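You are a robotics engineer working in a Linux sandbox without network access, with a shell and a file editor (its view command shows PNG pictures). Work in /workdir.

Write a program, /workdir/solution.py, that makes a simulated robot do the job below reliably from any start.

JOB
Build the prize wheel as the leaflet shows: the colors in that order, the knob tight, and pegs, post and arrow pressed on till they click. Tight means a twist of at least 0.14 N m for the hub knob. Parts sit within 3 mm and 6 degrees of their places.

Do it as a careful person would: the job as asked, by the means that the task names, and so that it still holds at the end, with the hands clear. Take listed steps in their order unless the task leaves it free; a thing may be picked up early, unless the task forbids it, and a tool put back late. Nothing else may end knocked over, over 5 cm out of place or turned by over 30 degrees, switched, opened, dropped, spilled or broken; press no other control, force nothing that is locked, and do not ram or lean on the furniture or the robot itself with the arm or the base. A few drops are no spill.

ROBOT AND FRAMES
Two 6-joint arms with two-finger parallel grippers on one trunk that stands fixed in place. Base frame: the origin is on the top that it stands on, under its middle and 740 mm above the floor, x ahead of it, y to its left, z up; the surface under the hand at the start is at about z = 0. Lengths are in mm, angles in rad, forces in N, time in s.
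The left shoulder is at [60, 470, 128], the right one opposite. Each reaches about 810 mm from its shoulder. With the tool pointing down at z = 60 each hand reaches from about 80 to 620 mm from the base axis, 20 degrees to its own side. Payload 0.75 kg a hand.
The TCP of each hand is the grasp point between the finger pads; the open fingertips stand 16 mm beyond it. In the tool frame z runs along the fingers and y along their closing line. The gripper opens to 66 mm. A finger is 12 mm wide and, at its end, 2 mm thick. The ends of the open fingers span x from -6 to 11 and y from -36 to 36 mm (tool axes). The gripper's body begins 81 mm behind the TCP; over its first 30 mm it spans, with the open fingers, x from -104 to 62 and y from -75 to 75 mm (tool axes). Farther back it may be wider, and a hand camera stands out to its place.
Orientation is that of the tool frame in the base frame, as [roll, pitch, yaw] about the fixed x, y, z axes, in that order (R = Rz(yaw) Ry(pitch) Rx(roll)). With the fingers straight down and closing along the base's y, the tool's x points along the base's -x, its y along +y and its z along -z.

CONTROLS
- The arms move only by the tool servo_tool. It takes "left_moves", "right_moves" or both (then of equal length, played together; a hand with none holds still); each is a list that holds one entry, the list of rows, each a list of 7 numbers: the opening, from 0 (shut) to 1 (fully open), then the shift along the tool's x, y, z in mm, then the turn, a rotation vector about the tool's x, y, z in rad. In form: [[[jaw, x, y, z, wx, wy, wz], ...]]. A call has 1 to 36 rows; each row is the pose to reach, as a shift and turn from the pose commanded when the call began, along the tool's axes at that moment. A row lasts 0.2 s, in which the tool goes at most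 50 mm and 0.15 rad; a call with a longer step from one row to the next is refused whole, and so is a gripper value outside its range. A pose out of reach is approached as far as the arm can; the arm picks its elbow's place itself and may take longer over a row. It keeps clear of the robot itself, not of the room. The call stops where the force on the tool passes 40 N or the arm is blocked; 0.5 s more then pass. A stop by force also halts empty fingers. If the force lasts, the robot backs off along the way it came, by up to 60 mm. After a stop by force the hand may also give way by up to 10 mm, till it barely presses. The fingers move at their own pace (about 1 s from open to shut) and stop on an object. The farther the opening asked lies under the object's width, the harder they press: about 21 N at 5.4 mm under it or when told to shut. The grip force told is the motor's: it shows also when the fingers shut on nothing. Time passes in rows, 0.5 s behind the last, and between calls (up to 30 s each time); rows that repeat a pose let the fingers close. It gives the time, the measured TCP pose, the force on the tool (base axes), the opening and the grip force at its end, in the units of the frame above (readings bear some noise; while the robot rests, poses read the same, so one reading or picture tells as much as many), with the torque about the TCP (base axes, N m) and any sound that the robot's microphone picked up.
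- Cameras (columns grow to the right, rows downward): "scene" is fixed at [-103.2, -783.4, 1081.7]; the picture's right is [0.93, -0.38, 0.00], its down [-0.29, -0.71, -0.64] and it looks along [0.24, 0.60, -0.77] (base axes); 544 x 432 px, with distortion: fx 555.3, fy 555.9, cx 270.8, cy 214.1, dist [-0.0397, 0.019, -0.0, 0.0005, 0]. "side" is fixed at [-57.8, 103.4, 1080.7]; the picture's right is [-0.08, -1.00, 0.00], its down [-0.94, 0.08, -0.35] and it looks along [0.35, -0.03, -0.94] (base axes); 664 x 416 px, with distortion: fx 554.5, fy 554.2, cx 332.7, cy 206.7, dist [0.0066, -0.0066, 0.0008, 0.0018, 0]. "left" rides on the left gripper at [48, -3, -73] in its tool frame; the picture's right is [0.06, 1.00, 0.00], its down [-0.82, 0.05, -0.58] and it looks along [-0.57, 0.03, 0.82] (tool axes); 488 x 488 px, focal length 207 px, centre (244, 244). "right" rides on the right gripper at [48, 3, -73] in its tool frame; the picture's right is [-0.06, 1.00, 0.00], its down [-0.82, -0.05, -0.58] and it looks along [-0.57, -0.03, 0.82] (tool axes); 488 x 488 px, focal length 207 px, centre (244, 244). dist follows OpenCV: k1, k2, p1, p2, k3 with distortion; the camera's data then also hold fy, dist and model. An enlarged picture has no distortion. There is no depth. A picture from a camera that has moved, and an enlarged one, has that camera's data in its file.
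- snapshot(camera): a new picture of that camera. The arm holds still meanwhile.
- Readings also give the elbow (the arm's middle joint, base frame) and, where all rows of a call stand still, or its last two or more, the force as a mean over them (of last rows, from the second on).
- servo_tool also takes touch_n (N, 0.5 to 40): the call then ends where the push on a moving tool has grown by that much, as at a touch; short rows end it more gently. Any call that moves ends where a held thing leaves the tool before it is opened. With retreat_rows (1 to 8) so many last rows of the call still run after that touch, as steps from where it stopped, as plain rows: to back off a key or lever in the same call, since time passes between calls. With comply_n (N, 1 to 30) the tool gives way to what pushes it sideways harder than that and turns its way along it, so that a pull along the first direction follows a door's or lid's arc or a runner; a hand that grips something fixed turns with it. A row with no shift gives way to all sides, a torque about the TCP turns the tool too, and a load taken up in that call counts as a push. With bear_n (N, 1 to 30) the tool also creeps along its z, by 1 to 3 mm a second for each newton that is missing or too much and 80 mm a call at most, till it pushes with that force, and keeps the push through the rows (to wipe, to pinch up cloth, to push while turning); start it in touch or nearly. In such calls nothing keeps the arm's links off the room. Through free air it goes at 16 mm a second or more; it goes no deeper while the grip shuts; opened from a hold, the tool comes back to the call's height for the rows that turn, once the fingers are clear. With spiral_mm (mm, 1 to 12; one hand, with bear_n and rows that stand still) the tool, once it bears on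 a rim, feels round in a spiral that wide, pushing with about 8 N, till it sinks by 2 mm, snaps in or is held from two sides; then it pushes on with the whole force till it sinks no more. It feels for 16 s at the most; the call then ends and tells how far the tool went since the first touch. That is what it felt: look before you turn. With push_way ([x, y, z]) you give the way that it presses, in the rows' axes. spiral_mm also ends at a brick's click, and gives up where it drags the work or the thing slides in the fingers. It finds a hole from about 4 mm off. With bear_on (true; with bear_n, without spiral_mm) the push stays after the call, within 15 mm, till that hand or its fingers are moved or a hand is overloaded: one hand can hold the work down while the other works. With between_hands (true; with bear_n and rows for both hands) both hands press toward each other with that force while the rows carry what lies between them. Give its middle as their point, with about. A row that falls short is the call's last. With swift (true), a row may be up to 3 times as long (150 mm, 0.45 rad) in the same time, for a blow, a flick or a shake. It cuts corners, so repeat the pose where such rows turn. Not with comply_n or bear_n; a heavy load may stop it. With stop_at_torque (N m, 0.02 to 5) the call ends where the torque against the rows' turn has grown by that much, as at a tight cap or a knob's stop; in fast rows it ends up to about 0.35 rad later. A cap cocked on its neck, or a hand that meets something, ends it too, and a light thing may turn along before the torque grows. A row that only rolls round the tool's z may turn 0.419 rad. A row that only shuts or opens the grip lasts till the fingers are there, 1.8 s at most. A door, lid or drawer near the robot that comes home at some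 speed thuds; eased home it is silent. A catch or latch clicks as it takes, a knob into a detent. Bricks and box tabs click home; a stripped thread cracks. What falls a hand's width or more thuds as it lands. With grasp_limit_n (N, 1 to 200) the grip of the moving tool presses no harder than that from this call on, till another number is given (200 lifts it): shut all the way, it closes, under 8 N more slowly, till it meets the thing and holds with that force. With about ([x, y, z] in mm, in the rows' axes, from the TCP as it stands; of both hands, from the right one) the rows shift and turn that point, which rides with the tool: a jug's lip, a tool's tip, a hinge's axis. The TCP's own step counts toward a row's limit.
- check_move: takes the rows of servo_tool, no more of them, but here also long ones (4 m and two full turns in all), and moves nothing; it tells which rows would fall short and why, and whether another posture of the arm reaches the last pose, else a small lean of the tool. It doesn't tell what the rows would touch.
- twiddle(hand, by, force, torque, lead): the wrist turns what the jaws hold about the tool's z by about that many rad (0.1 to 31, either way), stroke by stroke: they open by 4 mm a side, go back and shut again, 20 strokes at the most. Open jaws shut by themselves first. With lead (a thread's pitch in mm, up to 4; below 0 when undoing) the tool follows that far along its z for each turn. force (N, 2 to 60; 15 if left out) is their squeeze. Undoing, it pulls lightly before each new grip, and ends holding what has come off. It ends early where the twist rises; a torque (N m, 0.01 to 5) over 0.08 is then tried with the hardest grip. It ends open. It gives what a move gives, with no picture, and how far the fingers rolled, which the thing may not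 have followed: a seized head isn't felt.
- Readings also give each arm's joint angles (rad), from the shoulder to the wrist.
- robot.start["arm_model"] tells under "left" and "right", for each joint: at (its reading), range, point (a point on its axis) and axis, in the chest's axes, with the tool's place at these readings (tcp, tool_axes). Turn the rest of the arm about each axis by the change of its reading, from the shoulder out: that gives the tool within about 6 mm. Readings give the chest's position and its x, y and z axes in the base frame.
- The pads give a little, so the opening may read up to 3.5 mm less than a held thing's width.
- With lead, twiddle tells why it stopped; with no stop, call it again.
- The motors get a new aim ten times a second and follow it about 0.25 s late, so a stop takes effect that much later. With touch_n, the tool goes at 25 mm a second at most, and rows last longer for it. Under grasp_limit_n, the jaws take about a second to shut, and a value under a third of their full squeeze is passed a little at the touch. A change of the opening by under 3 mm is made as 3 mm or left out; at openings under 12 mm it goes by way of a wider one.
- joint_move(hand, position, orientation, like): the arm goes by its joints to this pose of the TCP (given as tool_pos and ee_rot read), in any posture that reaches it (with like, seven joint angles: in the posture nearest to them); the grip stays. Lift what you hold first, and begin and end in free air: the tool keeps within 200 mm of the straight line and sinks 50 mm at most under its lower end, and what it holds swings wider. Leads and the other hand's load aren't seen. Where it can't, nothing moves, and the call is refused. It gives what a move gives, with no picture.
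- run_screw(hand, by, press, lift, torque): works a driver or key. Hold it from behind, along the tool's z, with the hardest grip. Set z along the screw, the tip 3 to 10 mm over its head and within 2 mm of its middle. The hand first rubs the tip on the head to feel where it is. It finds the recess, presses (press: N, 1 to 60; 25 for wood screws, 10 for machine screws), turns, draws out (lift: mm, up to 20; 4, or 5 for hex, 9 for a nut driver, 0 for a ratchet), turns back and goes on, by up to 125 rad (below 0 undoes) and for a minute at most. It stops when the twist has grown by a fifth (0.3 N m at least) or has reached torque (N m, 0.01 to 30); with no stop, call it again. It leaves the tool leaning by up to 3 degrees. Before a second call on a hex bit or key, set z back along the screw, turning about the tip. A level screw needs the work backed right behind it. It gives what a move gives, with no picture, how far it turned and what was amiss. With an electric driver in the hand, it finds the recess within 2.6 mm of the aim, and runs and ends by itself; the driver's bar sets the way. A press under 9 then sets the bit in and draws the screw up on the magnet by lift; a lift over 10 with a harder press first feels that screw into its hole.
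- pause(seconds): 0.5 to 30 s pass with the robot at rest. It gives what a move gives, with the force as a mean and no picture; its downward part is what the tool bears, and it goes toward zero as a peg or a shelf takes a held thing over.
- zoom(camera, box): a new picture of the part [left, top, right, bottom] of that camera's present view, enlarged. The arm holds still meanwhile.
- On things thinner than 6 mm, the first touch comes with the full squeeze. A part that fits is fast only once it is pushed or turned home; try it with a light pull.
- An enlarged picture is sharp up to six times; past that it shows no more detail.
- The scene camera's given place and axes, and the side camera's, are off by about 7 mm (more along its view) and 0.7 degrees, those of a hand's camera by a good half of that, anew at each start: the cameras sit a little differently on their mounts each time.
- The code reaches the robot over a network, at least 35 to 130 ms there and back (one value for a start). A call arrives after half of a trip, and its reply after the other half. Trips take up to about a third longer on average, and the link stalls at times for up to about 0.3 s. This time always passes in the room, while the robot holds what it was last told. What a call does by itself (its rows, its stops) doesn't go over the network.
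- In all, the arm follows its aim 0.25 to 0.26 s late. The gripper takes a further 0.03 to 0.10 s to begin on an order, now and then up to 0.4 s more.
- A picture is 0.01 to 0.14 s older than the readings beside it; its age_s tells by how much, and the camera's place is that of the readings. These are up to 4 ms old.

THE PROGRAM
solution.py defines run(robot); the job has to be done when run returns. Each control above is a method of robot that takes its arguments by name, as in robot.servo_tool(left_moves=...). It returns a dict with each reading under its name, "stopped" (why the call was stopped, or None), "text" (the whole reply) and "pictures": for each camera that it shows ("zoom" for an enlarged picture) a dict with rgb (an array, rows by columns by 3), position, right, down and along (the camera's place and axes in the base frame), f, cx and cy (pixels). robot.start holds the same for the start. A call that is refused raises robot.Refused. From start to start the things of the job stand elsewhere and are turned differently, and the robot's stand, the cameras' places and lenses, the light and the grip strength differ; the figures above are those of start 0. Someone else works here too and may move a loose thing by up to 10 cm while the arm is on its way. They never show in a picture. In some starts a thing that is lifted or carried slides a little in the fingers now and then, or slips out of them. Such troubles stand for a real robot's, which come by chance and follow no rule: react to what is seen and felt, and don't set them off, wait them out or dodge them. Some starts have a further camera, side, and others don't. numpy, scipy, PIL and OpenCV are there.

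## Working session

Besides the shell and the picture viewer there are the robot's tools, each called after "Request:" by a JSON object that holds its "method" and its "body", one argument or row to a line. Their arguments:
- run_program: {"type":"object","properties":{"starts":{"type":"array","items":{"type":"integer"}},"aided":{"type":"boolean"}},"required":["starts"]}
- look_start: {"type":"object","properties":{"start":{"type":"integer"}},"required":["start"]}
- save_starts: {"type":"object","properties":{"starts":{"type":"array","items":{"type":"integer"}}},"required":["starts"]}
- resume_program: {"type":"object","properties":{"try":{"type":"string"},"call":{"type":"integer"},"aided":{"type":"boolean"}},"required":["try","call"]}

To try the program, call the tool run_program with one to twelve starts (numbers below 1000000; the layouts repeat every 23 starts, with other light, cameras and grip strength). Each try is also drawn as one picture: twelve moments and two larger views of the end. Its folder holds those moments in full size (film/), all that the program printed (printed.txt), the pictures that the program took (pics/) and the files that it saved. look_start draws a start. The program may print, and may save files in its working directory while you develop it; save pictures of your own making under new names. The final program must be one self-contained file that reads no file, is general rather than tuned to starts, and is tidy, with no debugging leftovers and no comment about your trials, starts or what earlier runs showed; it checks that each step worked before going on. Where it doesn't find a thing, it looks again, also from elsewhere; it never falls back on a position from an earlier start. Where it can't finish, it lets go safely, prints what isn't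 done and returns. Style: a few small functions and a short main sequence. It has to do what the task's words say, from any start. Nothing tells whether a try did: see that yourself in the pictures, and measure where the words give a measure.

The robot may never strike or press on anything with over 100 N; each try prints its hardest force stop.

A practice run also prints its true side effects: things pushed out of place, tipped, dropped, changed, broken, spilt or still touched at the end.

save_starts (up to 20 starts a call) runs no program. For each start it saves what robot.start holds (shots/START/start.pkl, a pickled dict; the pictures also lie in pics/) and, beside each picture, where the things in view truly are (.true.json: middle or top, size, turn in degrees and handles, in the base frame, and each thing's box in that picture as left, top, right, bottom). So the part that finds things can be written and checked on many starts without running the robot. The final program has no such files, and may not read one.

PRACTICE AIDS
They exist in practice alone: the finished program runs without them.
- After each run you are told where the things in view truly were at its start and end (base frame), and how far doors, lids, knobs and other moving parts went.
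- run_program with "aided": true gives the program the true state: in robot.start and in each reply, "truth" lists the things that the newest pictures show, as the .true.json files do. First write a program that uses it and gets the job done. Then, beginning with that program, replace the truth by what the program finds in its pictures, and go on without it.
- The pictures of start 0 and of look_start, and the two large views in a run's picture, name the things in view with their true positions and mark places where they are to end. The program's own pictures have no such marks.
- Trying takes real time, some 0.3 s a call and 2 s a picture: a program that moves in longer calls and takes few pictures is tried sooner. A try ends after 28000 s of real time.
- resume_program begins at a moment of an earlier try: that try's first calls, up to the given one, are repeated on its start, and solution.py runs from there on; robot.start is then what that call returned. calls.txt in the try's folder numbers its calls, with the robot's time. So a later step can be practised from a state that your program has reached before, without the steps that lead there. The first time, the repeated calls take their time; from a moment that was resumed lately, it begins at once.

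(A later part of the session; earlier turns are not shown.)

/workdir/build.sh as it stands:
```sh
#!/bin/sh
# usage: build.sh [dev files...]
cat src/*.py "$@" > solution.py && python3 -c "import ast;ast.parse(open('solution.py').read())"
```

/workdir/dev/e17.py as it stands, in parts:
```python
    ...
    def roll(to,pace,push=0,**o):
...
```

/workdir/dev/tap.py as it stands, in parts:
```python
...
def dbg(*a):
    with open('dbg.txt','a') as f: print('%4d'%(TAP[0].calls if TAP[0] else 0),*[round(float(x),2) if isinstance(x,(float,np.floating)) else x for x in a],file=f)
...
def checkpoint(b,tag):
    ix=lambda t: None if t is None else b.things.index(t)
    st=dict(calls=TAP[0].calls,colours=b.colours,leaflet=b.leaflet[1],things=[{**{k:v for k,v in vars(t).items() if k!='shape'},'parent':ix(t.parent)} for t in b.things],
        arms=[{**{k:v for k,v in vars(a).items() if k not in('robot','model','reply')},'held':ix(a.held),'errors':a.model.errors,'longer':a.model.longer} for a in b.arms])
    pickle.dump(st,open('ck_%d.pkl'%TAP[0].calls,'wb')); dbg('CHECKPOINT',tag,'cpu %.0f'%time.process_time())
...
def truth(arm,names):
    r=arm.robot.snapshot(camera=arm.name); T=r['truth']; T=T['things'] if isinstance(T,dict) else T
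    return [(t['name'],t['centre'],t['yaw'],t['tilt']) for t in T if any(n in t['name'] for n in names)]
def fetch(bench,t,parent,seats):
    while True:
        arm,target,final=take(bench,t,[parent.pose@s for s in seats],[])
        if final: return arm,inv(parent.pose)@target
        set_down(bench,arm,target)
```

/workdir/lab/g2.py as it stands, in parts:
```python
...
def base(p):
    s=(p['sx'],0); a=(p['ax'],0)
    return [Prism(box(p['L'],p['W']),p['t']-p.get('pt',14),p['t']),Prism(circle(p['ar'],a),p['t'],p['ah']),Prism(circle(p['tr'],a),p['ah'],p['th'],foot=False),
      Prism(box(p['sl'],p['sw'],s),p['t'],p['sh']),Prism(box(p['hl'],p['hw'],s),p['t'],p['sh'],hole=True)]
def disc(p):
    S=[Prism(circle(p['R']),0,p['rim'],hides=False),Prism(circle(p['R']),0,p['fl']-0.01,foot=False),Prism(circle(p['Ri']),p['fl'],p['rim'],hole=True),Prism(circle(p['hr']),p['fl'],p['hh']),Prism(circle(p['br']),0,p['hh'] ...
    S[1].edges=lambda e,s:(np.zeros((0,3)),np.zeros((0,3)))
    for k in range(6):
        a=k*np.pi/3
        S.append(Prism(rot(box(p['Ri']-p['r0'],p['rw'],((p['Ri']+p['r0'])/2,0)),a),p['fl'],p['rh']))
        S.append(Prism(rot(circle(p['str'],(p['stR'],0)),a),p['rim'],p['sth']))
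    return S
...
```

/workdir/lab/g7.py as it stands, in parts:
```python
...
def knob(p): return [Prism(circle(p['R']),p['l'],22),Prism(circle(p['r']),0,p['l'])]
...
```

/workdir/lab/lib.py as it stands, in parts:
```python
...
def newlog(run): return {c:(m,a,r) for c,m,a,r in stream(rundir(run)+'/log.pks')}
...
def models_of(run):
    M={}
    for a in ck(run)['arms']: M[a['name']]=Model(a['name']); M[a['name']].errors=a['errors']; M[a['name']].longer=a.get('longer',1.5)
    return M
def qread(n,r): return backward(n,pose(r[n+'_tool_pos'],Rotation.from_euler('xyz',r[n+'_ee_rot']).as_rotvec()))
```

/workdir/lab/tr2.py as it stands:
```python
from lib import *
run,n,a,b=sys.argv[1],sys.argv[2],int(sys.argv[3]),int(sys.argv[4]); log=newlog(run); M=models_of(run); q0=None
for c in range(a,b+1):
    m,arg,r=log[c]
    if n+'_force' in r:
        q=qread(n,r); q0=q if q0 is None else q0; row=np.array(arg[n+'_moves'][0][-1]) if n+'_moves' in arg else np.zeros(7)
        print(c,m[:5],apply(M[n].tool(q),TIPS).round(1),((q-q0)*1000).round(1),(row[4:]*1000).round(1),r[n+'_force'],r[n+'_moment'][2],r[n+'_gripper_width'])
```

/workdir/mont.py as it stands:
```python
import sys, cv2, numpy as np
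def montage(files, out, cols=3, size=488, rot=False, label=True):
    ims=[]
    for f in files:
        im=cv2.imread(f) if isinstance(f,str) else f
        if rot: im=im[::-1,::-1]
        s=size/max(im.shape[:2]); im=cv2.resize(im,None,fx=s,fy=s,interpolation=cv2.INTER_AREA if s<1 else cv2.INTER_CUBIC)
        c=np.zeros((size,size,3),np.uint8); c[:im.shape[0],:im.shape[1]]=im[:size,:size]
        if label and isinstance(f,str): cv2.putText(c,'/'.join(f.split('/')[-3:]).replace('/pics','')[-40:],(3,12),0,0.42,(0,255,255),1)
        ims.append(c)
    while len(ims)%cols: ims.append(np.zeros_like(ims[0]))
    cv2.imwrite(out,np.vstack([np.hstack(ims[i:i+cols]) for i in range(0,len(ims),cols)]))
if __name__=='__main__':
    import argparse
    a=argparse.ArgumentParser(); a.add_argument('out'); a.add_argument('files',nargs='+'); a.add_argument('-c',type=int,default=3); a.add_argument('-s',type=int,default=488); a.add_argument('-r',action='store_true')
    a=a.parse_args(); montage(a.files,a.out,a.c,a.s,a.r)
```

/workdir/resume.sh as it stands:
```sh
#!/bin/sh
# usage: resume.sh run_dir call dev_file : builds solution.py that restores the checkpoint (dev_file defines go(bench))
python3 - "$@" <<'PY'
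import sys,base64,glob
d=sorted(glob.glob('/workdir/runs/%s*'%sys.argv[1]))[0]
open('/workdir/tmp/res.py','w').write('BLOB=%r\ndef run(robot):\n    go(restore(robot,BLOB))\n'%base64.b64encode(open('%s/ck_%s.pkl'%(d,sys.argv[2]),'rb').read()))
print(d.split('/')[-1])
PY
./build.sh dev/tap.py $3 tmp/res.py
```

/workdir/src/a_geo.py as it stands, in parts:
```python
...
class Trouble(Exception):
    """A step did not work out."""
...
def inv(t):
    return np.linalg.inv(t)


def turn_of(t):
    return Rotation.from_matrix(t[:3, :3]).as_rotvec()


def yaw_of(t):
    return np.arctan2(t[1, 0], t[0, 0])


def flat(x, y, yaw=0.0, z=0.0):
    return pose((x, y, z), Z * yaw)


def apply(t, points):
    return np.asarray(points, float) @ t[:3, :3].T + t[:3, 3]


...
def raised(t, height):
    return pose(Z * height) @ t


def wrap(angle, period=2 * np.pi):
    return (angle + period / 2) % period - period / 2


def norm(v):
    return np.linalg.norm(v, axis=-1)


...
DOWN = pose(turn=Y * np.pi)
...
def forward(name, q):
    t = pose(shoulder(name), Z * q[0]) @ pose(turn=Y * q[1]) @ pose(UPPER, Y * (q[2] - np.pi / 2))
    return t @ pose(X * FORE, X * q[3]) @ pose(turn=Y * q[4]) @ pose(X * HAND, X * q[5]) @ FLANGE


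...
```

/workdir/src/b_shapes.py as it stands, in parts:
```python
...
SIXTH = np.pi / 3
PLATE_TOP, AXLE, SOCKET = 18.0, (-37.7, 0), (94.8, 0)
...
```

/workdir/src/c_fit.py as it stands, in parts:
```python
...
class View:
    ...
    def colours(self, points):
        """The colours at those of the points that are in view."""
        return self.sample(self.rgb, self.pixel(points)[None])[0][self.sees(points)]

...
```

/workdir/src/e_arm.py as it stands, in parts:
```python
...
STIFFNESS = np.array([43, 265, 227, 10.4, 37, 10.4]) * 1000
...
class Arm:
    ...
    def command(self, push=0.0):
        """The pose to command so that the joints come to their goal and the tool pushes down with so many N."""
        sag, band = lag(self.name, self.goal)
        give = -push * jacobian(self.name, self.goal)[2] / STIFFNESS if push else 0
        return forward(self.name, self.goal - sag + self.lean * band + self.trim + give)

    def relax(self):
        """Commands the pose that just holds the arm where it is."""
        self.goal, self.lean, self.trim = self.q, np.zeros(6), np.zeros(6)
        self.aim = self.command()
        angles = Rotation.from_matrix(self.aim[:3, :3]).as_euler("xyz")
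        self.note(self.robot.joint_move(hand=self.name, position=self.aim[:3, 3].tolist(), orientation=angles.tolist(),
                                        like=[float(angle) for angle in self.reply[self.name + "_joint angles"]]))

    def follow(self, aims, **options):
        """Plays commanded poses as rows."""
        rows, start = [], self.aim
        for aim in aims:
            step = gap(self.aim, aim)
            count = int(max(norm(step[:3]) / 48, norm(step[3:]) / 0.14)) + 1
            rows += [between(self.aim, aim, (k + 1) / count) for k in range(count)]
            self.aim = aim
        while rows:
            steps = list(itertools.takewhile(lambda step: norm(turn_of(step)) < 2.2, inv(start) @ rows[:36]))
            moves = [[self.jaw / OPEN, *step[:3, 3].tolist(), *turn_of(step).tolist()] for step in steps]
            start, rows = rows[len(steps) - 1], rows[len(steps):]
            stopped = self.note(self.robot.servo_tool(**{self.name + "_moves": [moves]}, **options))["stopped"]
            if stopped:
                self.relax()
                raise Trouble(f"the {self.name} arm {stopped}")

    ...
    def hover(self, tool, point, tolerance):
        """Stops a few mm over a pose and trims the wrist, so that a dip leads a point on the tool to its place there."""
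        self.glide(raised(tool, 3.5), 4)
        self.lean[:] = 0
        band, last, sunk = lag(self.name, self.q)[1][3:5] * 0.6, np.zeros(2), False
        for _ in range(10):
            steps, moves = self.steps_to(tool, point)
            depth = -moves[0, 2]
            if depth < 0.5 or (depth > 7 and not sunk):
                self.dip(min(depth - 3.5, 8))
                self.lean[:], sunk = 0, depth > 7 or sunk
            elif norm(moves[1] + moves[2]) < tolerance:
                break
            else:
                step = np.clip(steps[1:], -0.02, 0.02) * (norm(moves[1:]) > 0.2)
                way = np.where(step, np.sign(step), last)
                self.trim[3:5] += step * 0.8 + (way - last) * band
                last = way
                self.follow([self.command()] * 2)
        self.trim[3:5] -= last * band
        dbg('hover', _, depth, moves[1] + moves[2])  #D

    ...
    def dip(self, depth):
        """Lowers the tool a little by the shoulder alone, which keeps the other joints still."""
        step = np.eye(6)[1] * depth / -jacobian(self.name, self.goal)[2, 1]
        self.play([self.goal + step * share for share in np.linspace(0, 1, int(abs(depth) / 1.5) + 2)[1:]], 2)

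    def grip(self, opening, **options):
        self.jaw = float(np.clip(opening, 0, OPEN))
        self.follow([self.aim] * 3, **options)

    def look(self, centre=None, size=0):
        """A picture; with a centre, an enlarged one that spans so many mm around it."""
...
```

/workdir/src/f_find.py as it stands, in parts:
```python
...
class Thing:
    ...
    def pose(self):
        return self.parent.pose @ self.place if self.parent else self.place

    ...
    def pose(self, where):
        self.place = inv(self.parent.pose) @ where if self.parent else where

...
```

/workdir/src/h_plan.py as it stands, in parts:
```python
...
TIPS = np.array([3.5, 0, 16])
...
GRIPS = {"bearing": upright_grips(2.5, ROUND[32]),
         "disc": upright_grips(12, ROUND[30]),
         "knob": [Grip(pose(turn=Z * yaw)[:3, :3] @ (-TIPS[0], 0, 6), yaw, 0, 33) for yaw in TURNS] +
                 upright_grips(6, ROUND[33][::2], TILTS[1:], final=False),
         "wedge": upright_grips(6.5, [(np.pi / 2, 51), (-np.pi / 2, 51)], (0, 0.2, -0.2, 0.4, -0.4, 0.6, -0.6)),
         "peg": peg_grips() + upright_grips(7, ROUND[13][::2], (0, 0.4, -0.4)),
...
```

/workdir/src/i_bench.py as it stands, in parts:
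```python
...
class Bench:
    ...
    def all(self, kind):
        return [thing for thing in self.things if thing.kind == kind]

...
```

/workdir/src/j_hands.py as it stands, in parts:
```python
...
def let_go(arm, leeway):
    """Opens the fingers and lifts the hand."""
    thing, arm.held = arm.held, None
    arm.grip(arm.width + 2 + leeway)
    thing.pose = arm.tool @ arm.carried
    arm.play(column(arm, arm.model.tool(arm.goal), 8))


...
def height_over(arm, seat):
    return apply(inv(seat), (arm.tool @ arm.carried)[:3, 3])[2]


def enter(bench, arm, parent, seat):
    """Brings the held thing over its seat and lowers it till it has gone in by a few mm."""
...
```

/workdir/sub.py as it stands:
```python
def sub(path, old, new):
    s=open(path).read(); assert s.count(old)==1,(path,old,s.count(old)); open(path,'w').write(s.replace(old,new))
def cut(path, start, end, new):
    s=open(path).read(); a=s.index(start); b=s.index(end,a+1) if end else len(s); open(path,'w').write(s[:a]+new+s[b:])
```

Request:
{"method": "resume_program", "body": {
  "try": "019_start0",
  "call": 242,
  "aided": true
}}

```text
start 0: the program ran to its end; ended at 543 s after 41 calls; force stops 0; side effects: pw knob is still touched; picture: runs/020_start0/film.png
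truly, at the start (base frame, mm): wheel base middle [324.0, 51.0, 37.0], turned -95.0 degrees; thrust bearing middle [53.0, 115.0, 6.0], turned -16.0 degrees; prize wheel disc middle [381.0, 354.0, 15.0], turned -94.0 degrees; red wedge middle [137.0, -272.0, 7.0], turned 130.0 degrees; blue wedge middle [369.0, -173.0, 7.0], turned 117.0 degrees; yellow wedge middle [282.0, -290.0, 7.0], turned 101.0 degrees; purple wedge middle [434.0, -289.0, 7.0], turned -62.0 degrees; orange wedge middle [476.0, -113.0, 7.0], turned -95.0 degrees; green wedge middle [130.0, -76.0, 7.0], turned 77.0 degrees; wheel peg middle [195.0, 186.0, 7.0], turned 112.0 degrees; wheel peg middle [123.0, 103.0, 7.0], turned 83.0 degrees; wheel peg middle [486.0, -13.0, 7.0], turned 56.0 degrees; wheel peg middle [366.0, 213.0, 7.0], turned 80.0 degrees; wheel peg middle [520.0, 87.0, 7.0], turned -51.0 degrees; wheel peg middle [491.0, 35.0, 7.0], turned 142.0 degrees; hub knob middle [117.0, 287.0, 11.0], turned -166.0 degrees
truly, at the end (base frame, mm): wheel base middle [323.0, 53.0, 37.0], turned -95.0 degrees; prize wheel disc middle [326.0, 90.0, 45.0], turned -152.0 degrees; red wedge middle [137.0, -272.0, 7.0], turned 130.0 degrees; blue wedge middle [369.0, -173.0, 7.0], turned 117.0 degrees; yellow wedge middle [282.0, -290.0, 7.0], turned 101.0 degrees; purple wedge middle [434.0, -289.0, 7.0], turned -62.0 degrees; orange wedge middle [476.0, -113.0, 7.0], turned -95.0 degrees; green wedge middle [130.0, -76.0, 7.0], turned 77.0 degrees; wheel peg middle [195.0, 186.0, 7.0], turned 112.0 degrees; wheel peg middle [123.0, 103.0, 7.0], turned 83.0 degrees; wheel peg middle [486.0, -13.0, 7.0], turned 56.0 degrees; wheel peg middle [366.0, 213.0, 7.0], turned 80.0 degrees; wheel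 peg middle [520.0, 87.0, 7.0], turned -51.0 degrees; wheel peg middle [491.0, 35.0, 7.0], turned 142.0 degrees; hub knob middle [326.0, 90.0, 72.0], turned -141.0 degrees; pointer post middle [176.0, 380.0, 31.0], turned -66.0 degrees
```

```bash
cd /workdir && cat runs/020_start0/dbg.txt | cut -c1-300
```

```text
 245 roll 0.00 lag -5 [330.69  95.67  59.46] [2.4, -2.5, -0.7] [0.17, 0.05, -0.04] 42.3
 246 roll -2.80 lag -11 [333.65  89.05  59.24] [-0.9, 0.3, -1.4] [-0.07, -0.12, -0.06] 42.3
 248 TEXT servo_tool stopped in row 8 (left hand): the torque grew by the amount asked; the commanded pose is now the measured one
 248 roll 0.00 lag 1406 [329.41  90.81  59.06] [2.8, -6.0, 0.1] [0.11, 0.22, -0.19] 31.8
 249 [('wheel base', [323.0, 53.0, 37.0], -95.0, 0), ('prize wheel disc', [326.0, 90.0, 45.0], -152.0, 0), ('hub knob', [326.0, 90.0, 72.0], -140.0, 0)]
 252 roll 0.00 lag 4 [330.84  94.97  59.17] [0.3, 0.8, -2.7] [-0.16, -0.19, 0.04] 41.4
 253 CHECKPOINT seated cpu 1
 254 roll 0.02 lag 20 [331.24  95.28  59.16] [4.1, -6.1, 5.7] [0.21, 0.14, 0.22] 31.5
 255 roll 0.04 lag 37 [331.25  95.28  59.06] [2.9, -5.4, 7.1] [0.16, 0.08, 0.48] 31.5
 256 roll 0.06 lag 37 [331.21  95.35  59.06] [-1.0, 1.0, 4.1] [-0.28, -0.18, 0.6] 31.2
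 257 roll 0.08 lag 40 [331.25  95.49  58.96] [-3.5, 3.5, 5.5] [-0.31, -0.14, 0.53] 31.2
 258 [('wheel base', [323.0, 53.0, 37.0], -95.0, 0), ('prize wheel disc', [326.0, 90.0, 45.0], -152.0, 0), ('hub knob', [326.0, 90.0, 72.0], -141.0, 0)]
 259 roll 0.10 lag 25 [331.35  95.53  58.75] [1.5, -4.5, 8.7] [0.37, 0.06, 0.46] 31.2
 260 roll 0.12 lag 35 [331.38  95.55  58.75] [-2.8, 3.3, 5.2] [-0.29, -0.17, 0.47] 30.9
 261 roll 0.14 lag 35 [331.43  95.69  58.65] [-2.8, 3.4, 5.2] [-0.29, -0.12, 0.5] 30.9
 262 roll 0.16 lag 27 [331.2   95.65  58.65] [1.8, -4.0, 7.8] [0.3, 0.08, 0.37] 30.6
 263 [('wheel base', [323.0, 53.0, 37.0], -95.0, 0), ('prize wheel disc', [326.0, 90.0, 45.0], -152.0, 0), ('hub knob', [326.0, 90.0, 72.0], -141.0, 0)]
 264 roll 0.18 lag 32 [331.23  95.77  58.54] [-4.3, 4.7, 2.7] [-0.36, -0.17, 0.45] 30.6
 265 roll 0.20 lag 29 [331.2   95.92  58.54] [-3.0, 2.6, 6.0] [-0.36, -0.09, 0.42] 30.3
 266 roll 0.22 lag 20 [331.44  95.94  58.14] [5.8, -8.7, 12.6] [0.33, 0.13, 0.32] 30.3
 267 roll 0.24 lag 37 [331.46  95.94  58.14] [-3.9, 3.9, 3.0] [-0.32, -0.23, 0.48] 30.3
 268 [('wheel base', [323.0, 53.0, 37.0], -95.0, 0), ('prize wheel disc', [326.0, 90.0, 45.0], -152.0, 0), ('hub knob', [326.0, 90.0, 72.0], -141.0, 0)]
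 269 roll 0.26 lag 37 [331.39  96.16  58.03] [0.8, -2.2, 6.5] [0.18, -0.16, 0.58] 30.3
 270 roll 0.28 lag 39 [331.33  96.3   58.03] [-9.0, 9.8, 0.9] [-0.32, -0.22, 0.71] 30.3
 271 roll 0.30 lag 43 [331.48  96.23  57.93] [0.9, -3.6, 9.9] [0.27, 0.19, 0.62] 30.3
 272 roll 0.32 lag 42 [331.5   96.24  57.92] [-3.9, 3.0, 3.2] [-0.05, -0.23, 0.63] 30.6
 273 [('wheel base', [323.0, 53.0, 37.0], -95.0, 0), ('prize wheel disc', [326.0, 90.0, 45.0], -152.0, 0), ('hub knob', [326.0, 90.0, 72.0], -141.0, 0)]
 274 roll 0.34 lag 49 [331.58  96.38  57.82] [3.6, -5.5, 10.1] [0.18, 0.3, 0.67] 30.6
 275 roll 0.36 lag 39 [331.57  96.5   57.71] [1.0, -0.7, 6.1] [0.15, -0.04, 0.58] 30.6
 276 roll 0.38 lag 43 [331.64  96.63  57.51] [3.7, -6.6, 8.9] [0.14, 0.25, 0.63] 30.6
 277 roll 0.40 lag 39 [331.72  96.64  57.51] [2.3, -2.5, 5.5] [0.17, -0.06, 0.59] 30.9
 278 [('wheel base', [323.0, 53.0, 37.0], -95.0, 0), ('prize wheel disc', [326.0, 90.0, 45.0], -152.0, 0), ('hub knob', [326.0, 90.0, 72.0], -141.0, 0)]
 279 roll 0.42 lag 29 [331.92  96.54  57.  ] [7.5, -10.6, 12.6] [0.26, 0.18, 0.49] 30.9
 280 roll 0.44 lag 35 [331.89  96.75  57.1 ] [-4.7, 6.6, 0.4] [-0.35, -0.2, 0.57] 30.9
 281 roll 0.46 lag 34 [331.95  96.98  56.99] [4.4, -6.3, 6.5] [0.11, 0.25, 0.51] 30.9
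 282 roll 0.48 lag 34 [332.    97.03  56.89] [-4.4, 5.8, 4.6] [-0.25, 0.04, 0.52] 30.9
 283 [('wheel base', [323.0, 53.0, 37.0], -95.0, 0), ('prize wheel disc', [326.0, 90.0, 45.0], -152.0, 0), ('hub knob', [326.0, 90.0, 72.0], -141.0, 0)]
```

```bash
cd /workdir
python3 - <<'E'
from sub import *
sub('src/e_arm.py','''            count = int(max(norm(step[:3]) / 48, norm(step[3:]) / 0.14)) + 1
''','''            rolls = norm(step[:3]) < 1e-6 and norm(np.cross(step[3:], aim[:3, 2])) < 1e-6
            count = int(max(norm(step[:3]) / 48, norm(step[3:]) / (0.41 if rolls else 0.14))) + 1
''')
sub('src/e_arm.py','''        for _ in range(10):
            steps, moves''','''        for _ in range(24):
            steps, moves''')
sub('src/e_arm.py','''    def grip(self, opening''','''    def roll(self, angle, pace=0.4, push=0.0, **options):
        """Turns the last joint to an angle, by so many rad a row."""
        aims, start = [self.command(push)], self.goal
        for value in np.linspace(start[5], angle, int(abs(angle - start[5]) / pace) + 2)[1:]:
            self.goal = np.r_[start[:5], value]
            aims.append(self.command(push))
        self.follow(aims + aims[-1:] * 2, **options)

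    def grip(self, opening''')
E
cat > src/k_steps.py <<'E'


# ---------------------------------------------------------------- screwing the knob on

THREAD, PITCH, STROKE = 7.4, 1.25, 2.8
TIGHT = 0.25


def regrip(arm, hub, height, angle, force):
    """Opens the fingers, and shuts them again on the knob with the wrist at another angle."""
    arm.grip(44)
    arm.roll(angle)
    tool = raised(hub, height) @ GRIPS["knob"][0].tool
    tool = tool @ pose(turn=Z * turn_of(inv(tool) @ arm.tool)[2])
    arm.hover(raised(tool, -3.5), TIPS * Z, 0.8)
    arm.grip(0, grasp_limit_n=force)


def twist(arm):
    """Turns the knob on with the full grip, pushing it down; returns the greatest torque, from the wrist's give."""
    most = 0
    for _ in range(8):
        arm.roll(arm.goal[5] + 0.02, push=8)
        most = max(most, (arm.goal[5] - arm.q[5] - 0.006) * STIFFNESS[5] / 1000)
        if most > TIGHT:
            break
    dbg('twist', most, arm.reply[arm.name + '_moment'])  #D
    return most


def screw(arm, hub):
    """Runs the held knob down its thread, stroke by stroke, and tightens it."""
    turns = 0
    arm.grip(0, grasp_limit_n=9)
    for _ in range(12):
        start = arm.q[5]
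        try:
            arm.roll(STROKE, 0.25, stop_at_torque=0.12)
            stopped = False
        except Trouble:
            stopped = True
        turns += (arm.q[5] - start) / (2 * np.pi)
        dbg('stroke', turns, stopped, apply(arm.tool, TIPS * Z), arm.width)  #D
        if stopped:
            regrip(arm, hub, max(THREAD - PITCH * turns, 0), 0, 200)
            if twist(arm) > TIGHT:
                return
        regrip(arm, hub, max(THREAD - PITCH * turns, 0), -STROKE, 9)
    raise Trouble("the knob does not get tight")
E
cat > dev/e18.py <<'E'
def go(bench):
    arm=bench.arms[0]; base=bench.all('base')[0]; disc=bench.all('disc')[0]; knob=arm.held
    arm.relax(); screw(arm,base.pose@flat(*AXLE,0,61)); arm.relax(); let_go(arm,10); knob.parent=base; knob.place=flat(*AXLE,0,61)
    dbg(truth(arm,['knob','base','disc'])); checkpoint(bench,'knob')
    for t in bench.all('wedge')[:2]:
        a=bench.colours[t.colour]-yaw_of(disc.place); a=a-wrap(a-SIXTH/2,SIXTH)
        arm,seat=fetch(bench,t,disc,[flat(0,0,a)@pose((85.3,0,7.5),Y*0.1)@pose(-X*25.5)])
        enter(bench,arm,disc,seat); arm.dip(3); dbg('down',height_over(arm,disc.pose@seat),arm.reply[arm.name+'_force']); arm.look(); checkpoint(bench,'in')
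        let_go(arm,4); t.parent=disc; t.place=flat(0,0,a)@pose((59,0,7.5)); arm.look(t.middle,130)
        dbg(truth(arm,[t.colour,'base','disc'])); checkpoint(bench,'wedge')
E
./resume.sh 018_start0 192 dev/e18.py
```

```text
018_start0
```

Request:
{"method": "resume_program", "body": {
  "try": "018_start0",
  "call": 192,
  "aided": true
}}

```text
start 0: the program crashed; ended at 615 s after 110 calls; force stops 0; side effects: none; picture: runs/021_start0/film.png
truly, at the start (base frame, mm): wheel base middle [324.0, 51.0, 37.0], turned -95.0 degrees; thrust bearing middle [53.0, 115.0, 6.0], turned -16.0 degrees; prize wheel disc middle [381.0, 354.0, 15.0], turned -94.0 degrees; red wedge middle [137.0, -272.0, 7.0], turned 130.0 degrees; blue wedge middle [369.0, -173.0, 7.0], turned 117.0 degrees; yellow wedge middle [282.0, -290.0, 7.0], turned 101.0 degrees; purple wedge middle [434.0, -289.0, 7.0], turned -62.0 degrees; orange wedge middle [476.0, -113.0, 7.0], turned -95.0 degrees; green wedge middle [130.0, -76.0, 7.0], turned 77.0 degrees; wheel peg middle [195.0, 186.0, 7.0], turned 112.0 degrees; wheel peg middle [123.0, 103.0, 7.0], turned 83.0 degrees; wheel peg middle [486.0, -13.0, 7.0], turned 56.0 degrees; wheel peg middle [366.0, 213.0, 7.0], turned 80.0 degrees; wheel peg middle [520.0, 87.0, 7.0], turned -51.0 degrees; wheel peg middle [491.0, 35.0, 7.0], turned 142.0 degrees; hub knob middle [117.0, 287.0, 11.0], turned -166.0 degrees
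truly, at the end (base frame, mm): wheel base middle [333.0, 4.0, 37.0], turned -97.0 degrees; prize wheel disc middle [337.0, 41.0, 45.0], turned -154.0 degrees; red wedge middle [137.0, -272.0, 7.0], turned 130.0 degrees; blue wedge middle [369.0, -173.0, 7.0], turned 117.0 degrees; yellow wedge middle [282.0, -290.0, 7.0], turned 101.0 degrees; purple wedge middle [434.0, -289.0, 7.0], turned -62.0 degrees; orange wedge middle [476.0, -113.0, 7.0], turned -95.0 degrees; green wedge middle [130.0, -76.0, 7.0], turned 77.0 degrees; wheel peg middle [195.0, 186.0, 7.0], turned 112.0 degrees; wheel peg middle [123.0, 103.0, 7.0], turned 83.0 degrees; wheel peg middle [486.0, -13.0, 7.0], turned 56.0 degrees; wheel peg middle [366.0, 213.0, 7.0], turned 80.0 degrees; wheel peg middle [520.0, 87.0, 7.0], turned -51.0 degrees; wheel peg middle [491.0, 35.0, 7.0], turned 142.0 degrees; hub knob middle [337.0, 41.0, 72.0], turned -143.0 degrees; pointer post middle [176.0, 380.0, 31.0], turned -66.0 degrees
Traceback (most recent call last):
  File "solution.py", line 1448, in run
    go(restore(robot,BLOB))
    ~~^^^^^^^^^^^^^^^^^^^^^
  File "solution.py", line 1438, in go
    arm.relax(); screw(arm,base.pose@flat(*AXLE,0,61)); arm.relax(); let_go(arm,10); knob.parent=base; knob.place=flat(*AXLE,0,61)
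                 ~~~~~^^^^^^^^^^^^^^^^^^^^^^^^^^^^^^^^
  File "solution.py", line 1387, in screw
    raise Trouble("the knob does not get tight")
<run_path>.Trouble: the knob does not get tight
```

```bash
cd /workdir && cat runs/021_start0/dbg.txt | cut -c1-250
```

```text
 196 stroke 0.45 False [335.45  89.6   74.82] 33.6
 201 hover 0 3.58 [-0.02 -0.69 -0.02]
 205 stroke 1.35 False [335.47  89.71  73.97] 32.7
 210 hover 0 4.84 [0.28 0.27 0.  ]
 214 stroke 2.23 False [335.76  89.5   72.77] 33.6
 219 hover 0 3.84 [ 0.65  0.19 -0.01]
 223 stroke 3.12 False [335.46  89.72  71.66] 33.3
 228 hover 0 4.76 [0.3  0.56 0.01]
 232 stroke 4.01 False [335.56  89.77  70.66] 32.7
 237 hover 0 2.95 [ 0.31 -0.03 -0.01]
 241 stroke 4.9 False [335.42  89.67  68.45] 33.6
 246 hover 0 3.16 [ 0.1  -0.25 -0.01]
 250 stroke 5.79 False [336.38  89.28  67.58] 32.7
 255 hover 0 3.48 [-0.19 -0.15 -0.  ]
 259 stroke 6.68 False [342.71  86.69  70.8 ] 20.1
 265 hover 1 5.87 [-0.3   0.07  0.  ]
 269 stroke 7.57 False [336.45  89.38  68.9 ] 0.6
 274 hover 0 5.85 [-0.38 -0.53 -0.01]
 278 stroke 8.46 False [337.06  89.4   69.7 ] 0.0
 283 hover 0 6.35 [-0.21 -0.18 -0.  ]
 287 stroke 9.35 False [336.83  89.51  69.29] 0.0
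 292 hover 0 6.28 [-0.06  0.26  0.01]
 296 stroke 10.23 False [336.65  89.19  69.7 ] 0.0
 301 hover 0 6.07 [0.06 0.29 0.01]
```

```bash
cd /workdir/lab && python3 tr2.py 021 left 247 270 | cut -c1-170; python3 - <<'E'
from lib import *
log=newlog('021')
for c in range(247,275,2):
    T=log[c][2].get('truth'); 
    if T: T=T['things'] if isinstance(T,dict) else T; print(c,[(t['name'],t['centre'],t['yaw']) for t in T if 'base' in t['name'] or 'knob' in t['name']])
E
```

```text
247 [('wheel base', [324.0, 51.0, 37.0], -95.0), ('hub knob', [328.0, 88.0, 73.0], -97.0)]
249 [('wheel base', [324.0, 51.0, 37.0], -95.0), ('hub knob', [328.0, 88.0, 73.0], 19.0)]
251 [('wheel base', [324.0, 51.0, 37.0], -95.0), ('hub knob', [328.0, 88.0, 72.0], -51.0)]
253 [('wheel base', [324.0, 51.0, 37.0], -95.0), ('hub knob', [328.0, 88.0, 72.0], -51.0)]
255 [('wheel base', [324.0, 51.0, 37.0], -95.0), ('hub knob', [328.0, 88.0, 72.0], -51.0)]
257 [('wheel base', [324.0, 51.0, 37.0], -95.0), ('hub knob', [328.0, 88.0, 72.0], -141.0)]
259 [('wheel base', [317.0, 58.0, 37.0], -94.0), ('hub knob', [320.0, 95.0, 72.0], -139.0)]
261 [('wheel base', [314.0, 46.0, 37.0], -94.0), ('hub knob', [316.0, 84.0, 72.0], -139.0)]
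263 [('wheel base', [332.0, 4.0, 37.0], -97.0), ('hub knob', [337.0, 41.0, 72.0], -143.0)]
265 [('wheel base', [332.0, 4.0, 37.0], -97.0), ('hub knob', [337.0, 41.0, 72.0], -143.0)]
267 [('wheel base', [332.0, 4.0, 37.0], -97.0), ('hub knob', [337.0, 41.0, 72.0], -143.0)]
269 [('wheel base', [332.0, 4.0, 37.0], -97.0), ('hub knob', [337.0, 41.0, 72.0], -143.0)]
271 [('wheel base', [332.0, 4.0, 37.0], -97.0), ('hub knob', [337.0, 41.0, 72.0], -143.0)]
273 [('wheel base', [332.0, 4.0, 37.0], -97.0), ('hub knob', [337.0, 41.0, 72.0], -143.0)]Traceback (most recent call last):
  File "/workdir/lab/tr2.py", line 2, in <module>
    run,n,a,b=sys.argv[1],sys.argv[2],int(sys.argv[3]),int(sys.argv[4]); log=newlog(run); M=models_of(run); q0=None
                                                                                            ~~~~~~~~~^^^^^
  File "/workdir/lab/lib.py", line 51, in models_of
    for a in ck(run)['arms']: M[a['name']]=Model(a['name']); M[a['name']].errors=a['errors']; M[a['name']].longer=a.get('longer',1.5)
             ~~^^^^^
  File "/workdir/lab/lib.py", line 48, in ck
    return pickle.load(open(fs[0] if call is None else rundir(run)+'/ck_%d.pkl'%call,'rb'))
                            ~~^^^
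IndexError: list index out of range
```

```bash
cd /workdir && python3 - <<'E'
from sub import *
cut('src/k_steps.py','def regrip(',None,'''def regrip(arm, hub, height, angle):
    """Opens the fingers, and shuts them again on the knob with the wrist at another angle."""
    arm.follow([arm.command()] * 2)
    arm.grip(46)
    arm.roll(angle)
    tool = raised(hub, height) @ GRIPS["knob"][0].tool
    tool = tool @ pose(turn=Z * turn_of(inv(tool) @ arm.tool)[2])
    arm.hover(raised(tool, -4), TIPS * Z, 0.8)
    arm.grip(0)


def twist(arm):
    """The torque that the wrist bears, from how far it gives beyond its friction."""
    return (arm.goal[5] - arm.q[5] - 0.006) * STIFFNESS[5] / 1000


def stroke(arm, pace, push):
    """Turns the knob as far as the wrist goes; tells whether it came to a stop before that."""
    for angle in np.linspace(arm.goal[5], STROKE, int((STROKE - arm.goal[5]) / min(25 * pace, 2)) + 2)[1:]:
        try:
            arm.roll(angle, pace, push, stop_at_torque=0.1)
        except Trouble:
            return True
        dbg('  roll', twist(arm), arm.width, arm.reply[arm.name + '_moment'][2])  #D
        if twist(arm) > 0.15 or arm.width < 29:
            return True
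    return False


def tighten(arm):
    """Turns the knob on in small steps, pushing it down; tells whether it bears the torque."""
    for _ in range(6):
        arm.roll(arm.goal[5] + 0.02, push=8)
        dbg('twist', twist(arm), arm.reply[arm.name + '_moment'])  #D
        if twist(arm) > TIGHT:
            return True
    return False


def screw(arm, hub):
    """Runs the held knob down its thread, stroke by stroke, and tightens it."""
    height = THREAD
    for _ in range(14):
        start, near_end = arm.q[5], height < 2.5
        stopped = stroke(arm, 0.08 if near_end else 0.3, 6 * near_end)
        height = max(height - PITCH * (arm.q[5] - start) / (2 * np.pi), 0)
        dbg('stroke', height, stopped, apply(arm.tool, TIPS * Z), arm.width)  #D
        if arm.width < 29:
            raise Trouble("the knob slipped out of the fingers")
        regrip(arm, hub, height, 0 if stopped else -STROKE)
        if stopped and tighten(arm):
            return
    raise Trouble("the knob does not get tight")
''')
E
./resume.sh 018_start0 192 dev/e18.py
```

```text
018_start0
```

Request:
{"method": "resume_program", "body": {
  "try": "018_start0",
  "call": 192,
  "aided": true
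}}

```text
start 0: the program crashed; ended at 640 s after 116 calls; force stops 0; side effects: pw knob is still touched; picture: runs/022_start0/film.png
truly, at the start (base frame, mm): wheel base middle [324.0, 51.0, 37.0], turned -95.0 degrees; thrust bearing middle [53.0, 115.0, 6.0], turned -16.0 degrees; prize wheel disc middle [381.0, 354.0, 15.0], turned -94.0 degrees; red wedge middle [137.0, -272.0, 7.0], turned 130.0 degrees; blue wedge middle [369.0, -173.0, 7.0], turned 117.0 degrees; yellow wedge middle [282.0, -290.0, 7.0], turned 101.0 degrees; purple wedge middle [434.0, -289.0, 7.0], turned -62.0 degrees; orange wedge middle [476.0, -113.0, 7.0], turned -95.0 degrees; green wedge middle [130.0, -76.0, 7.0], turned 77.0 degrees; wheel peg middle [195.0, 186.0, 7.0], turned 112.0 degrees; wheel peg middle [123.0, 103.0, 7.0], turned 83.0 degrees; wheel peg middle [486.0, -13.0, 7.0], turned 56.0 degrees; wheel peg middle [366.0, 213.0, 7.0], turned 80.0 degrees; wheel peg middle [520.0, 87.0, 7.0], turned -51.0 degrees; wheel peg middle [491.0, 35.0, 7.0], turned 142.0 degrees; hub knob middle [117.0, 287.0, 11.0], turned -166.0 degrees
truly, at the end (base frame, mm): wheel base middle [324.0, 51.0, 37.0], turned -95.0 degrees; prize wheel disc middle [328.0, 88.0, 45.0], turned -152.0 degrees; red wedge middle [137.0, -272.0, 7.0], turned 130.0 degrees; blue wedge middle [369.0, -173.0, 7.0], turned 117.0 degrees; yellow wedge middle [282.0, -290.0, 7.0], turned 101.0 degrees; purple wedge middle [434.0, -289.0, 7.0], turned -62.0 degrees; orange wedge middle [476.0, -113.0, 7.0], turned -95.0 degrees; green wedge middle [130.0, -76.0, 7.0], turned 77.0 degrees; wheel peg middle [195.0, 186.0, 7.0], turned 112.0 degrees; wheel peg middle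 [123.0, 103.0, 7.0], turned 83.0 degrees; wheel peg middle [486.0, -13.0, 7.0], turned 56.0 degrees; wheel peg middle [366.0, 213.0, 7.0], turned 80.0 degrees; wheel peg middle [520.0, 87.0, 7.0], turned -51.0 degrees; wheel peg middle [491.0, 35.0, 7.0], turned 142.0 degrees; hub knob middle [328.0, 88.0, 72.0], turned -141.0 degrees; pointer post middle [176.0, 380.0, 31.0], turned -66.0 degrees
Traceback (most recent call last):
  File "solution.py", line 1460, in run
    go(restore(robot,BLOB))
    ~~^^^^^^^^^^^^^^^^^^^^^
  File "solution.py", line 1450, in go
    arm.relax(); screw(arm,base.pose@flat(*AXLE,0,61)); arm.relax(); let_go(arm,10); knob.parent=base; knob.place=flat(*AXLE,0,61)
                 ~~~~~^^^^^^^^^^^^^^^^^^^^^^^^^^^^^^^^
  File "solution.py", line 1395, in screw
    raise Trouble("the knob slipped out of the fingers")
<run_path>.Trouble: the knob slipped out of the fingers
```

```bash
cd /workdir && cat runs/022_start0/dbg.txt | cut -c1-250
```

```text
 194   roll -0.01 33.3 0.11
 195   roll 0.04 33.3 0.05
 195 stroke 6.83 False [335.46  89.82  74.32] 33.3
 201 hover 0 4.16 [-0.08 -0.5  -0.01]
 203   roll 0.02 32.4 0.06
 204   roll 0.03 32.4 0.03
 205   roll 0.02 32.4 0.04
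 205 stroke 5.72 False [335.16  89.99  72.67] 32.4
 211 hover 0 4.02 [ 0.22 -0.37 -0.01]
 213   roll 0.02 32.7 0.03
 214   roll 0.05 32.7 0.05
 215   roll 0.04 32.7 0.07
 215 stroke 4.61 False [335.47  89.81  71.76] 32.7
 221 hover 0 4.2 [ 0.16 -0.54 -0.02]
 223   roll -0.05 33.0 0.03
 224   roll 0.02 33.0 0.09
 225   roll -0.02 33.0 0.07
 225 stroke 3.5 False [335.34  90.02  70.65] 33.0
 231 hover 0 3.04 [ 0.28 -0.05 -0.  ]
 233   roll -0.01 32.4 0.02
 234   roll -0.02 32.4 0.05
 235   roll 0.06 32.4 0.07
 235 stroke 2.39 False [335.46  89.87  68.36] 32.4
 243 hover 2 3.49 [0.01 0.64 0.01]
 245   roll 0.01 32.7 0.08
 246   roll 0.02 32.7 0.1
 247   roll -0.06 32.7 0.04
 247 stroke 1.27 False [336.38  89.39  67.78] 32.7
 254 hover 1 3.24 [ 0.53 -0.47 -0.02]
 256   roll -0.04 33.0 0.03
 257   roll -0.03 33.0 0.06
 258   roll -0.04 33.0 0.06
 258 stroke 0.16 False [335.42  90.08  66.54] 33.0
 264 hover 0 2.59 [0.08 0.33 0.01]
 266   roll 0.21 32.1 0.42
 266 stroke 0 True [329.81  90.12  65.09] 32.1
 272 hover 2 3.44 [-0.48 -0.09  0.  ]
 274 twist 0.09 [-0.34, -0.23, 0.2]
 275 twist 0.04 [0.08, -0.16, 0.18]
 276 twist 0.09 [0.17, 0.26, 0.29]
 277 twist 0.13 [0.18, 0.26, 0.28]
 278 twist 0.16 [0.16, 0.25, 0.23]
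 279 twist 0.02 [-0.06, 0.11, 0.16]
 280   roll 0.21 33.0 0.39
 280 stroke 0 True [336.49  91.65  65.42] 33.0
 284 hover 0 3.01 [-0.1  -0.64 -0.02]
 286 twist 0.07 [0.31, 0.1, 0.18]
 287 twist 0.08 [0.27, 0.1, 0.23]
 288 twist 0.08 [0.28, 0.13, 0.19]
 289 twist 0.04 [-0.16, -0.34, 0.17]
 290 twist 0.02 [0.3, 0.12, 0.13]
 291 twist 0.06 [-0.27, -0.1, 0.07]
 292   roll -0.0 32.4 0.11
 293 TEXT servo_tool stopped in row 4 (left hand): the torque grew by the amount asked; the commanded pose is now the measured one
 294 stroke 0 True [341.08  93.79  65.01] 31.2
 298 hover 0 4.23 [-0.01 -0.19 -0.01]
 300 twist 0.1 [-0.05, 0.02, 0.26]
 301 twist 0.14 [-0.2, -0.11, 0.26]
 302 twist 0.11 [0.03, -0.03, 0.22]
 303 twist 0.1 [-0.27, -0.21, 0.22]
 304 twist 0.01 [0.14, -0.14, 0.09]
 305 twist 0.05 [0.2, 0.28, 0.1]
 306   roll 0.04 30.0 0.1
 307 TEXT servo_tool stopped in row 4 (left hand): the torque grew by the amount asked; the commanded pose is now the measured one
 308 stroke 0 True [344.64  97.2   66.37] 28.2
```

```bash
cd /workdir/lab && cat > tr2.py <<'E'
from lib import *
run,n,a,b=sys.argv[1],sys.argv[2],int(sys.argv[3]),int(sys.argv[4]); log=newlog(run); M=models_of(os.environ.get('CAL',run)); q0=None; what=sys.argv[5:]
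for c in range(a,b+1):
    m,arg,r=log[c]
    if n+'_force' in r:
        q=qread(n,r); q0=q if q0 is None else q0; T=r.get('truth',[]); T=T['things'] if isinstance(T,dict) else T
        print(c,m[:5],apply(M[n].tool(q),TIPS*(1 if os.environ.get('TIPS') else Z)).round(1),((q-q0)*1000).round(0),r[n+'_force'],r[n+'_moment'][2],r[n+'_gripper_width'],r[n+'_grip_force'],*[(t['centre'],t['yaw'],t['tilt']) for t in T if any(w in t['name'] for w in what)])
E
CAL=018 python3 tr2.py 022 left 264 280 knob | cut -c1-190;  CAL=018 python3 tr2.py 020 left 252 257 knob | cut -c1-190
```

```text
264 servo [335.7  89.2  65.8] [0. 0. 0. 0. 0. 0.] [-1.6, 1.7, 1.1] -0.01 46.2 0.0 ([328.0, 88.0, 72.0], -63.0, 0)
265 servo [335.5  89.2  65.7] [ 1.  0. -0. -2.  1.  1.] [-0.5, -2.6, 2.9] -0.01 32.4 21.1 ([328.0, 88.0, 72.0], -62.0, 0)
266 servo [329.8  90.1  65.1] [  -4.    0.    2.  -11.   16. 1835.] [-2.3, -1.0, 8.5] 0.42 32.1 20.9 ([328.0, 88.0, 72.0], -141.0, 0)
267 servo [329.7  90.1  65.1] [  -4.   -0.    3.  -11.   16. 1837.] [-4.6, 3.2, 2.5] 0.42 32.1 20.8 ([328.0, 88.0, 72.0], -141.0, 0)
268 servo [329.2  90.6  65.5] [  -5.   -1.    3.  -10.   19. 1837.] [-4.3, 6.9, -1.7] 0.04 45.9 0.1 ([328.0, 88.0, 72.0], -141.0, 0)
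269 servo [334.2  89.4  65.5] [  -2.   -1.    3.   -2.    1. 2788.] [-2.0, 1.9, -2.1] 0.06 45.9 0.1 ([328.0, 88.0, 72.0], -141.0, 0)
270 servo [334.4  89.3  65.7] [  -1.   -1.    1.   -2.    2. 2788.] [-0.5, 1.8, -1.7] 0.04 45.9 0.0 ([328.0, 88.0, 72.0], -141.0, 0)
271 servo [337.1  90.6  66.4] [   1.   -1.   -1.    7.    2. 2792.] [-3.4, 5.9, -3.5] 0.0 45.9 0.2 ([328.0, 88.0, 72.0], -141.0, 0)
272 servo [336.3  89.5  66.5] [   1.   -0.   -2.    2.    2. 2792.] [0.6, -0.8, -0.8] -0.03 45.9 0.0 ([328.0, 88.0, 72.0], -141.0, 0)
273 servo [336.4  88.6  66.5] [   1.   -1.   -1.   -1.   -2. 2793.] [1.1, -0.8, -0.2] 0.01 33.0 20.8 ([328.0, 88.0, 72.0], -141.0, 0)
274 servo [336.4  88.7  66.5] [   1.   -1.   -1.   -1.   -2. 2796.] [-5.4, 4.9, 0.1] 0.2 33.0 20.9 ([328.0, 88.0, 72.0], -141.0, 0)
275 servo [336.3  88.8  66.5] [   3.    0.   -3.   -6.    0. 2820.] [1.3, -2.2, 6.2] 0.18 33.0 21.2 ([328.0, 88.0, 72.0], -141.0, 0)
276 servo [336.2  88.8  66.4] [   3.   -0.   -2.   -6.    0. 2836.] [3.1, -4.8, 8.7] 0.29 33.0 21.2 ([328.0, 88.0, 72.0], -141.0, 0)
277 servo [336.2  88.9  66.3] [   3.   -0.   -1.   -4.   -0. 2852.] [4.4, -5.5, 8.6] 0.28 33.0 20.8 ([328.0, 88.0, 72.0], -141.0, 0)
278 servo [336.1  88.9  66.2] [   2.   -0.   -1.   -3.   -1. 2869.] [4.2, -5.3, 8.9] 0.23 32.7 20.4 ([328.0, 88.0, 72.0], -141.0, 0)
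279 servo [336.   89.   66.2] [   2.   -1.   -0.   -4.   -1. 2902.] [2.5, -4.2, 5.3] 0.16 32.7 21.1 ([328.0, 88.0, 72.0], -141.0, 0)
280 servo [336.5  91.6  65.4] [   6.   -2.    4.   -3.    2. 4225.] [2.2, -0.9, 6.5] 0.39 33.0 21.5 ([328.0, 88.0, 72.0], -141.0, 0)
252 servo [332.9  92.1  59. ] [0. 0. 0. 0. 0. 0.] [0.3, 0.8, -2.7] 0.04 41.4 0.1 ([326.0, 90.0, 72.0], -141.0, 0)
253 servo [333.2  92.3  58.8] [ 1.  0.  0.  0. -0.  1.] [6.0, -8.9, 2.9] -0.02 31.5 21.1 ([326.0, 90.0, 72.0], -141.0, 0)
254 servo [333.3  92.4  58.9] [ 1.  0. -0. -1.  0.  4.] [4.1, -6.1, 5.7] 0.22 31.5 20.4 ([326.0, 90.0, 72.0], -141.0, 0)
255 servo [333.3  92.4  58.8] [ 1.  0.  0. -0. -0.  7.] [2.9, -5.4, 7.1] 0.48 31.5 20.8 ([326.0, 90.0, 72.0], -141.0, 0)
256 servo [333.2  92.5  58.8] [ 1.  1. -1.  1.  2. 27.] [-1.0, 1.0, 4.1] 0.6 31.2 21.2 ([326.0, 90.0, 72.0], -141.0, 0)
257 servo [333.2  92.6  58.7] [ 1.  1. -1.  0.  2. 44.] [-3.5, 3.5, 5.5] 0.53 31.2 20.7 ([326.0, 90.0, 72.0], -141.0, 0)
```

```bash
cd /workdir && python3 - <<'E'
from sub import *
cut('src/k_steps.py','THREAD, PITCH',None,'''THREAD, PITCH, STROKE = 7.4, 1.25, 2.8
# the wrist's torque when the knob is tight, with a margin for the joint's friction
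TIGHT = 0.31


def regrip(arm, hub, knob):
    """Opens the fingers, turns the wrist back and shuts them deep on the knob."""
    arm.follow([arm.command()] * 2)
    arm.grip(46)
    arm.roll(-STROKE)
    tool = raised(hub, max(knob.thread, 0) + 16) @ DOWN
    arm.hover(raised(tool, -3.5) @ pose(turn=Z * turn_of(inv(tool) @ arm.tool)[2]), np.zeros(3), 0.8)
    arm.grip(0)


def stroke(arm, knob):
    """Turns the knob, pushing it down, till the wrist's end or till the fingers slip; tells whether it got tight."""
    slips = 0
    while arm.goal[5] < STROKE - 0.05 and slips < 3:
        step = min(1.4 if knob.thread > 1.2 else 0.15, STROKE - arm.goal[5])
        arm.roll(arm.goal[5] + step, 0.3, push=7)
        knob.thread -= PITCH * step / (2 * np.pi)
        twist = -forward(arm.name, arm.q)[:3, 2] @ arm.reply[arm.name + "_moment"]
        dbg('  roll', knob.thread, twist, arm.width, arm.tool[:3, 3]) if twist > 0.12 or arm.goal[5] > STROKE - 0.05 else 0  #D
        if arm.width < 28:
            raise Trouble("the knob slipped out of the fingers")
        if twist > TIGHT:
            return True
        slips += twist > 0.17
    return False


def screw(arm, hub, knob):
    """Runs the held knob down its thread, stroke by stroke, till it is tight."""
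    for _ in range(14):
        if stroke(arm, knob):
            return
        regrip(arm, hub, knob)
    raise Trouble("the knob does not get tight")
''')
sub('dev/e18.py','''arm.relax(); screw(arm,base.pose@flat(*AXLE,0,61)); arm.relax();''','''arm.relax(); knob.thread=THREAD; screw(arm,base.pose@flat(*AXLE,0,61),knob); arm.relax();''')
sub('src/h_plan.py','''(-TIPS[0], 0, 6), yaw''','''(-TIPS[0], 0, 3), yaw''')
E
./resume.sh 018_start0 192 dev/e18.py
```

```text
018_start0
```

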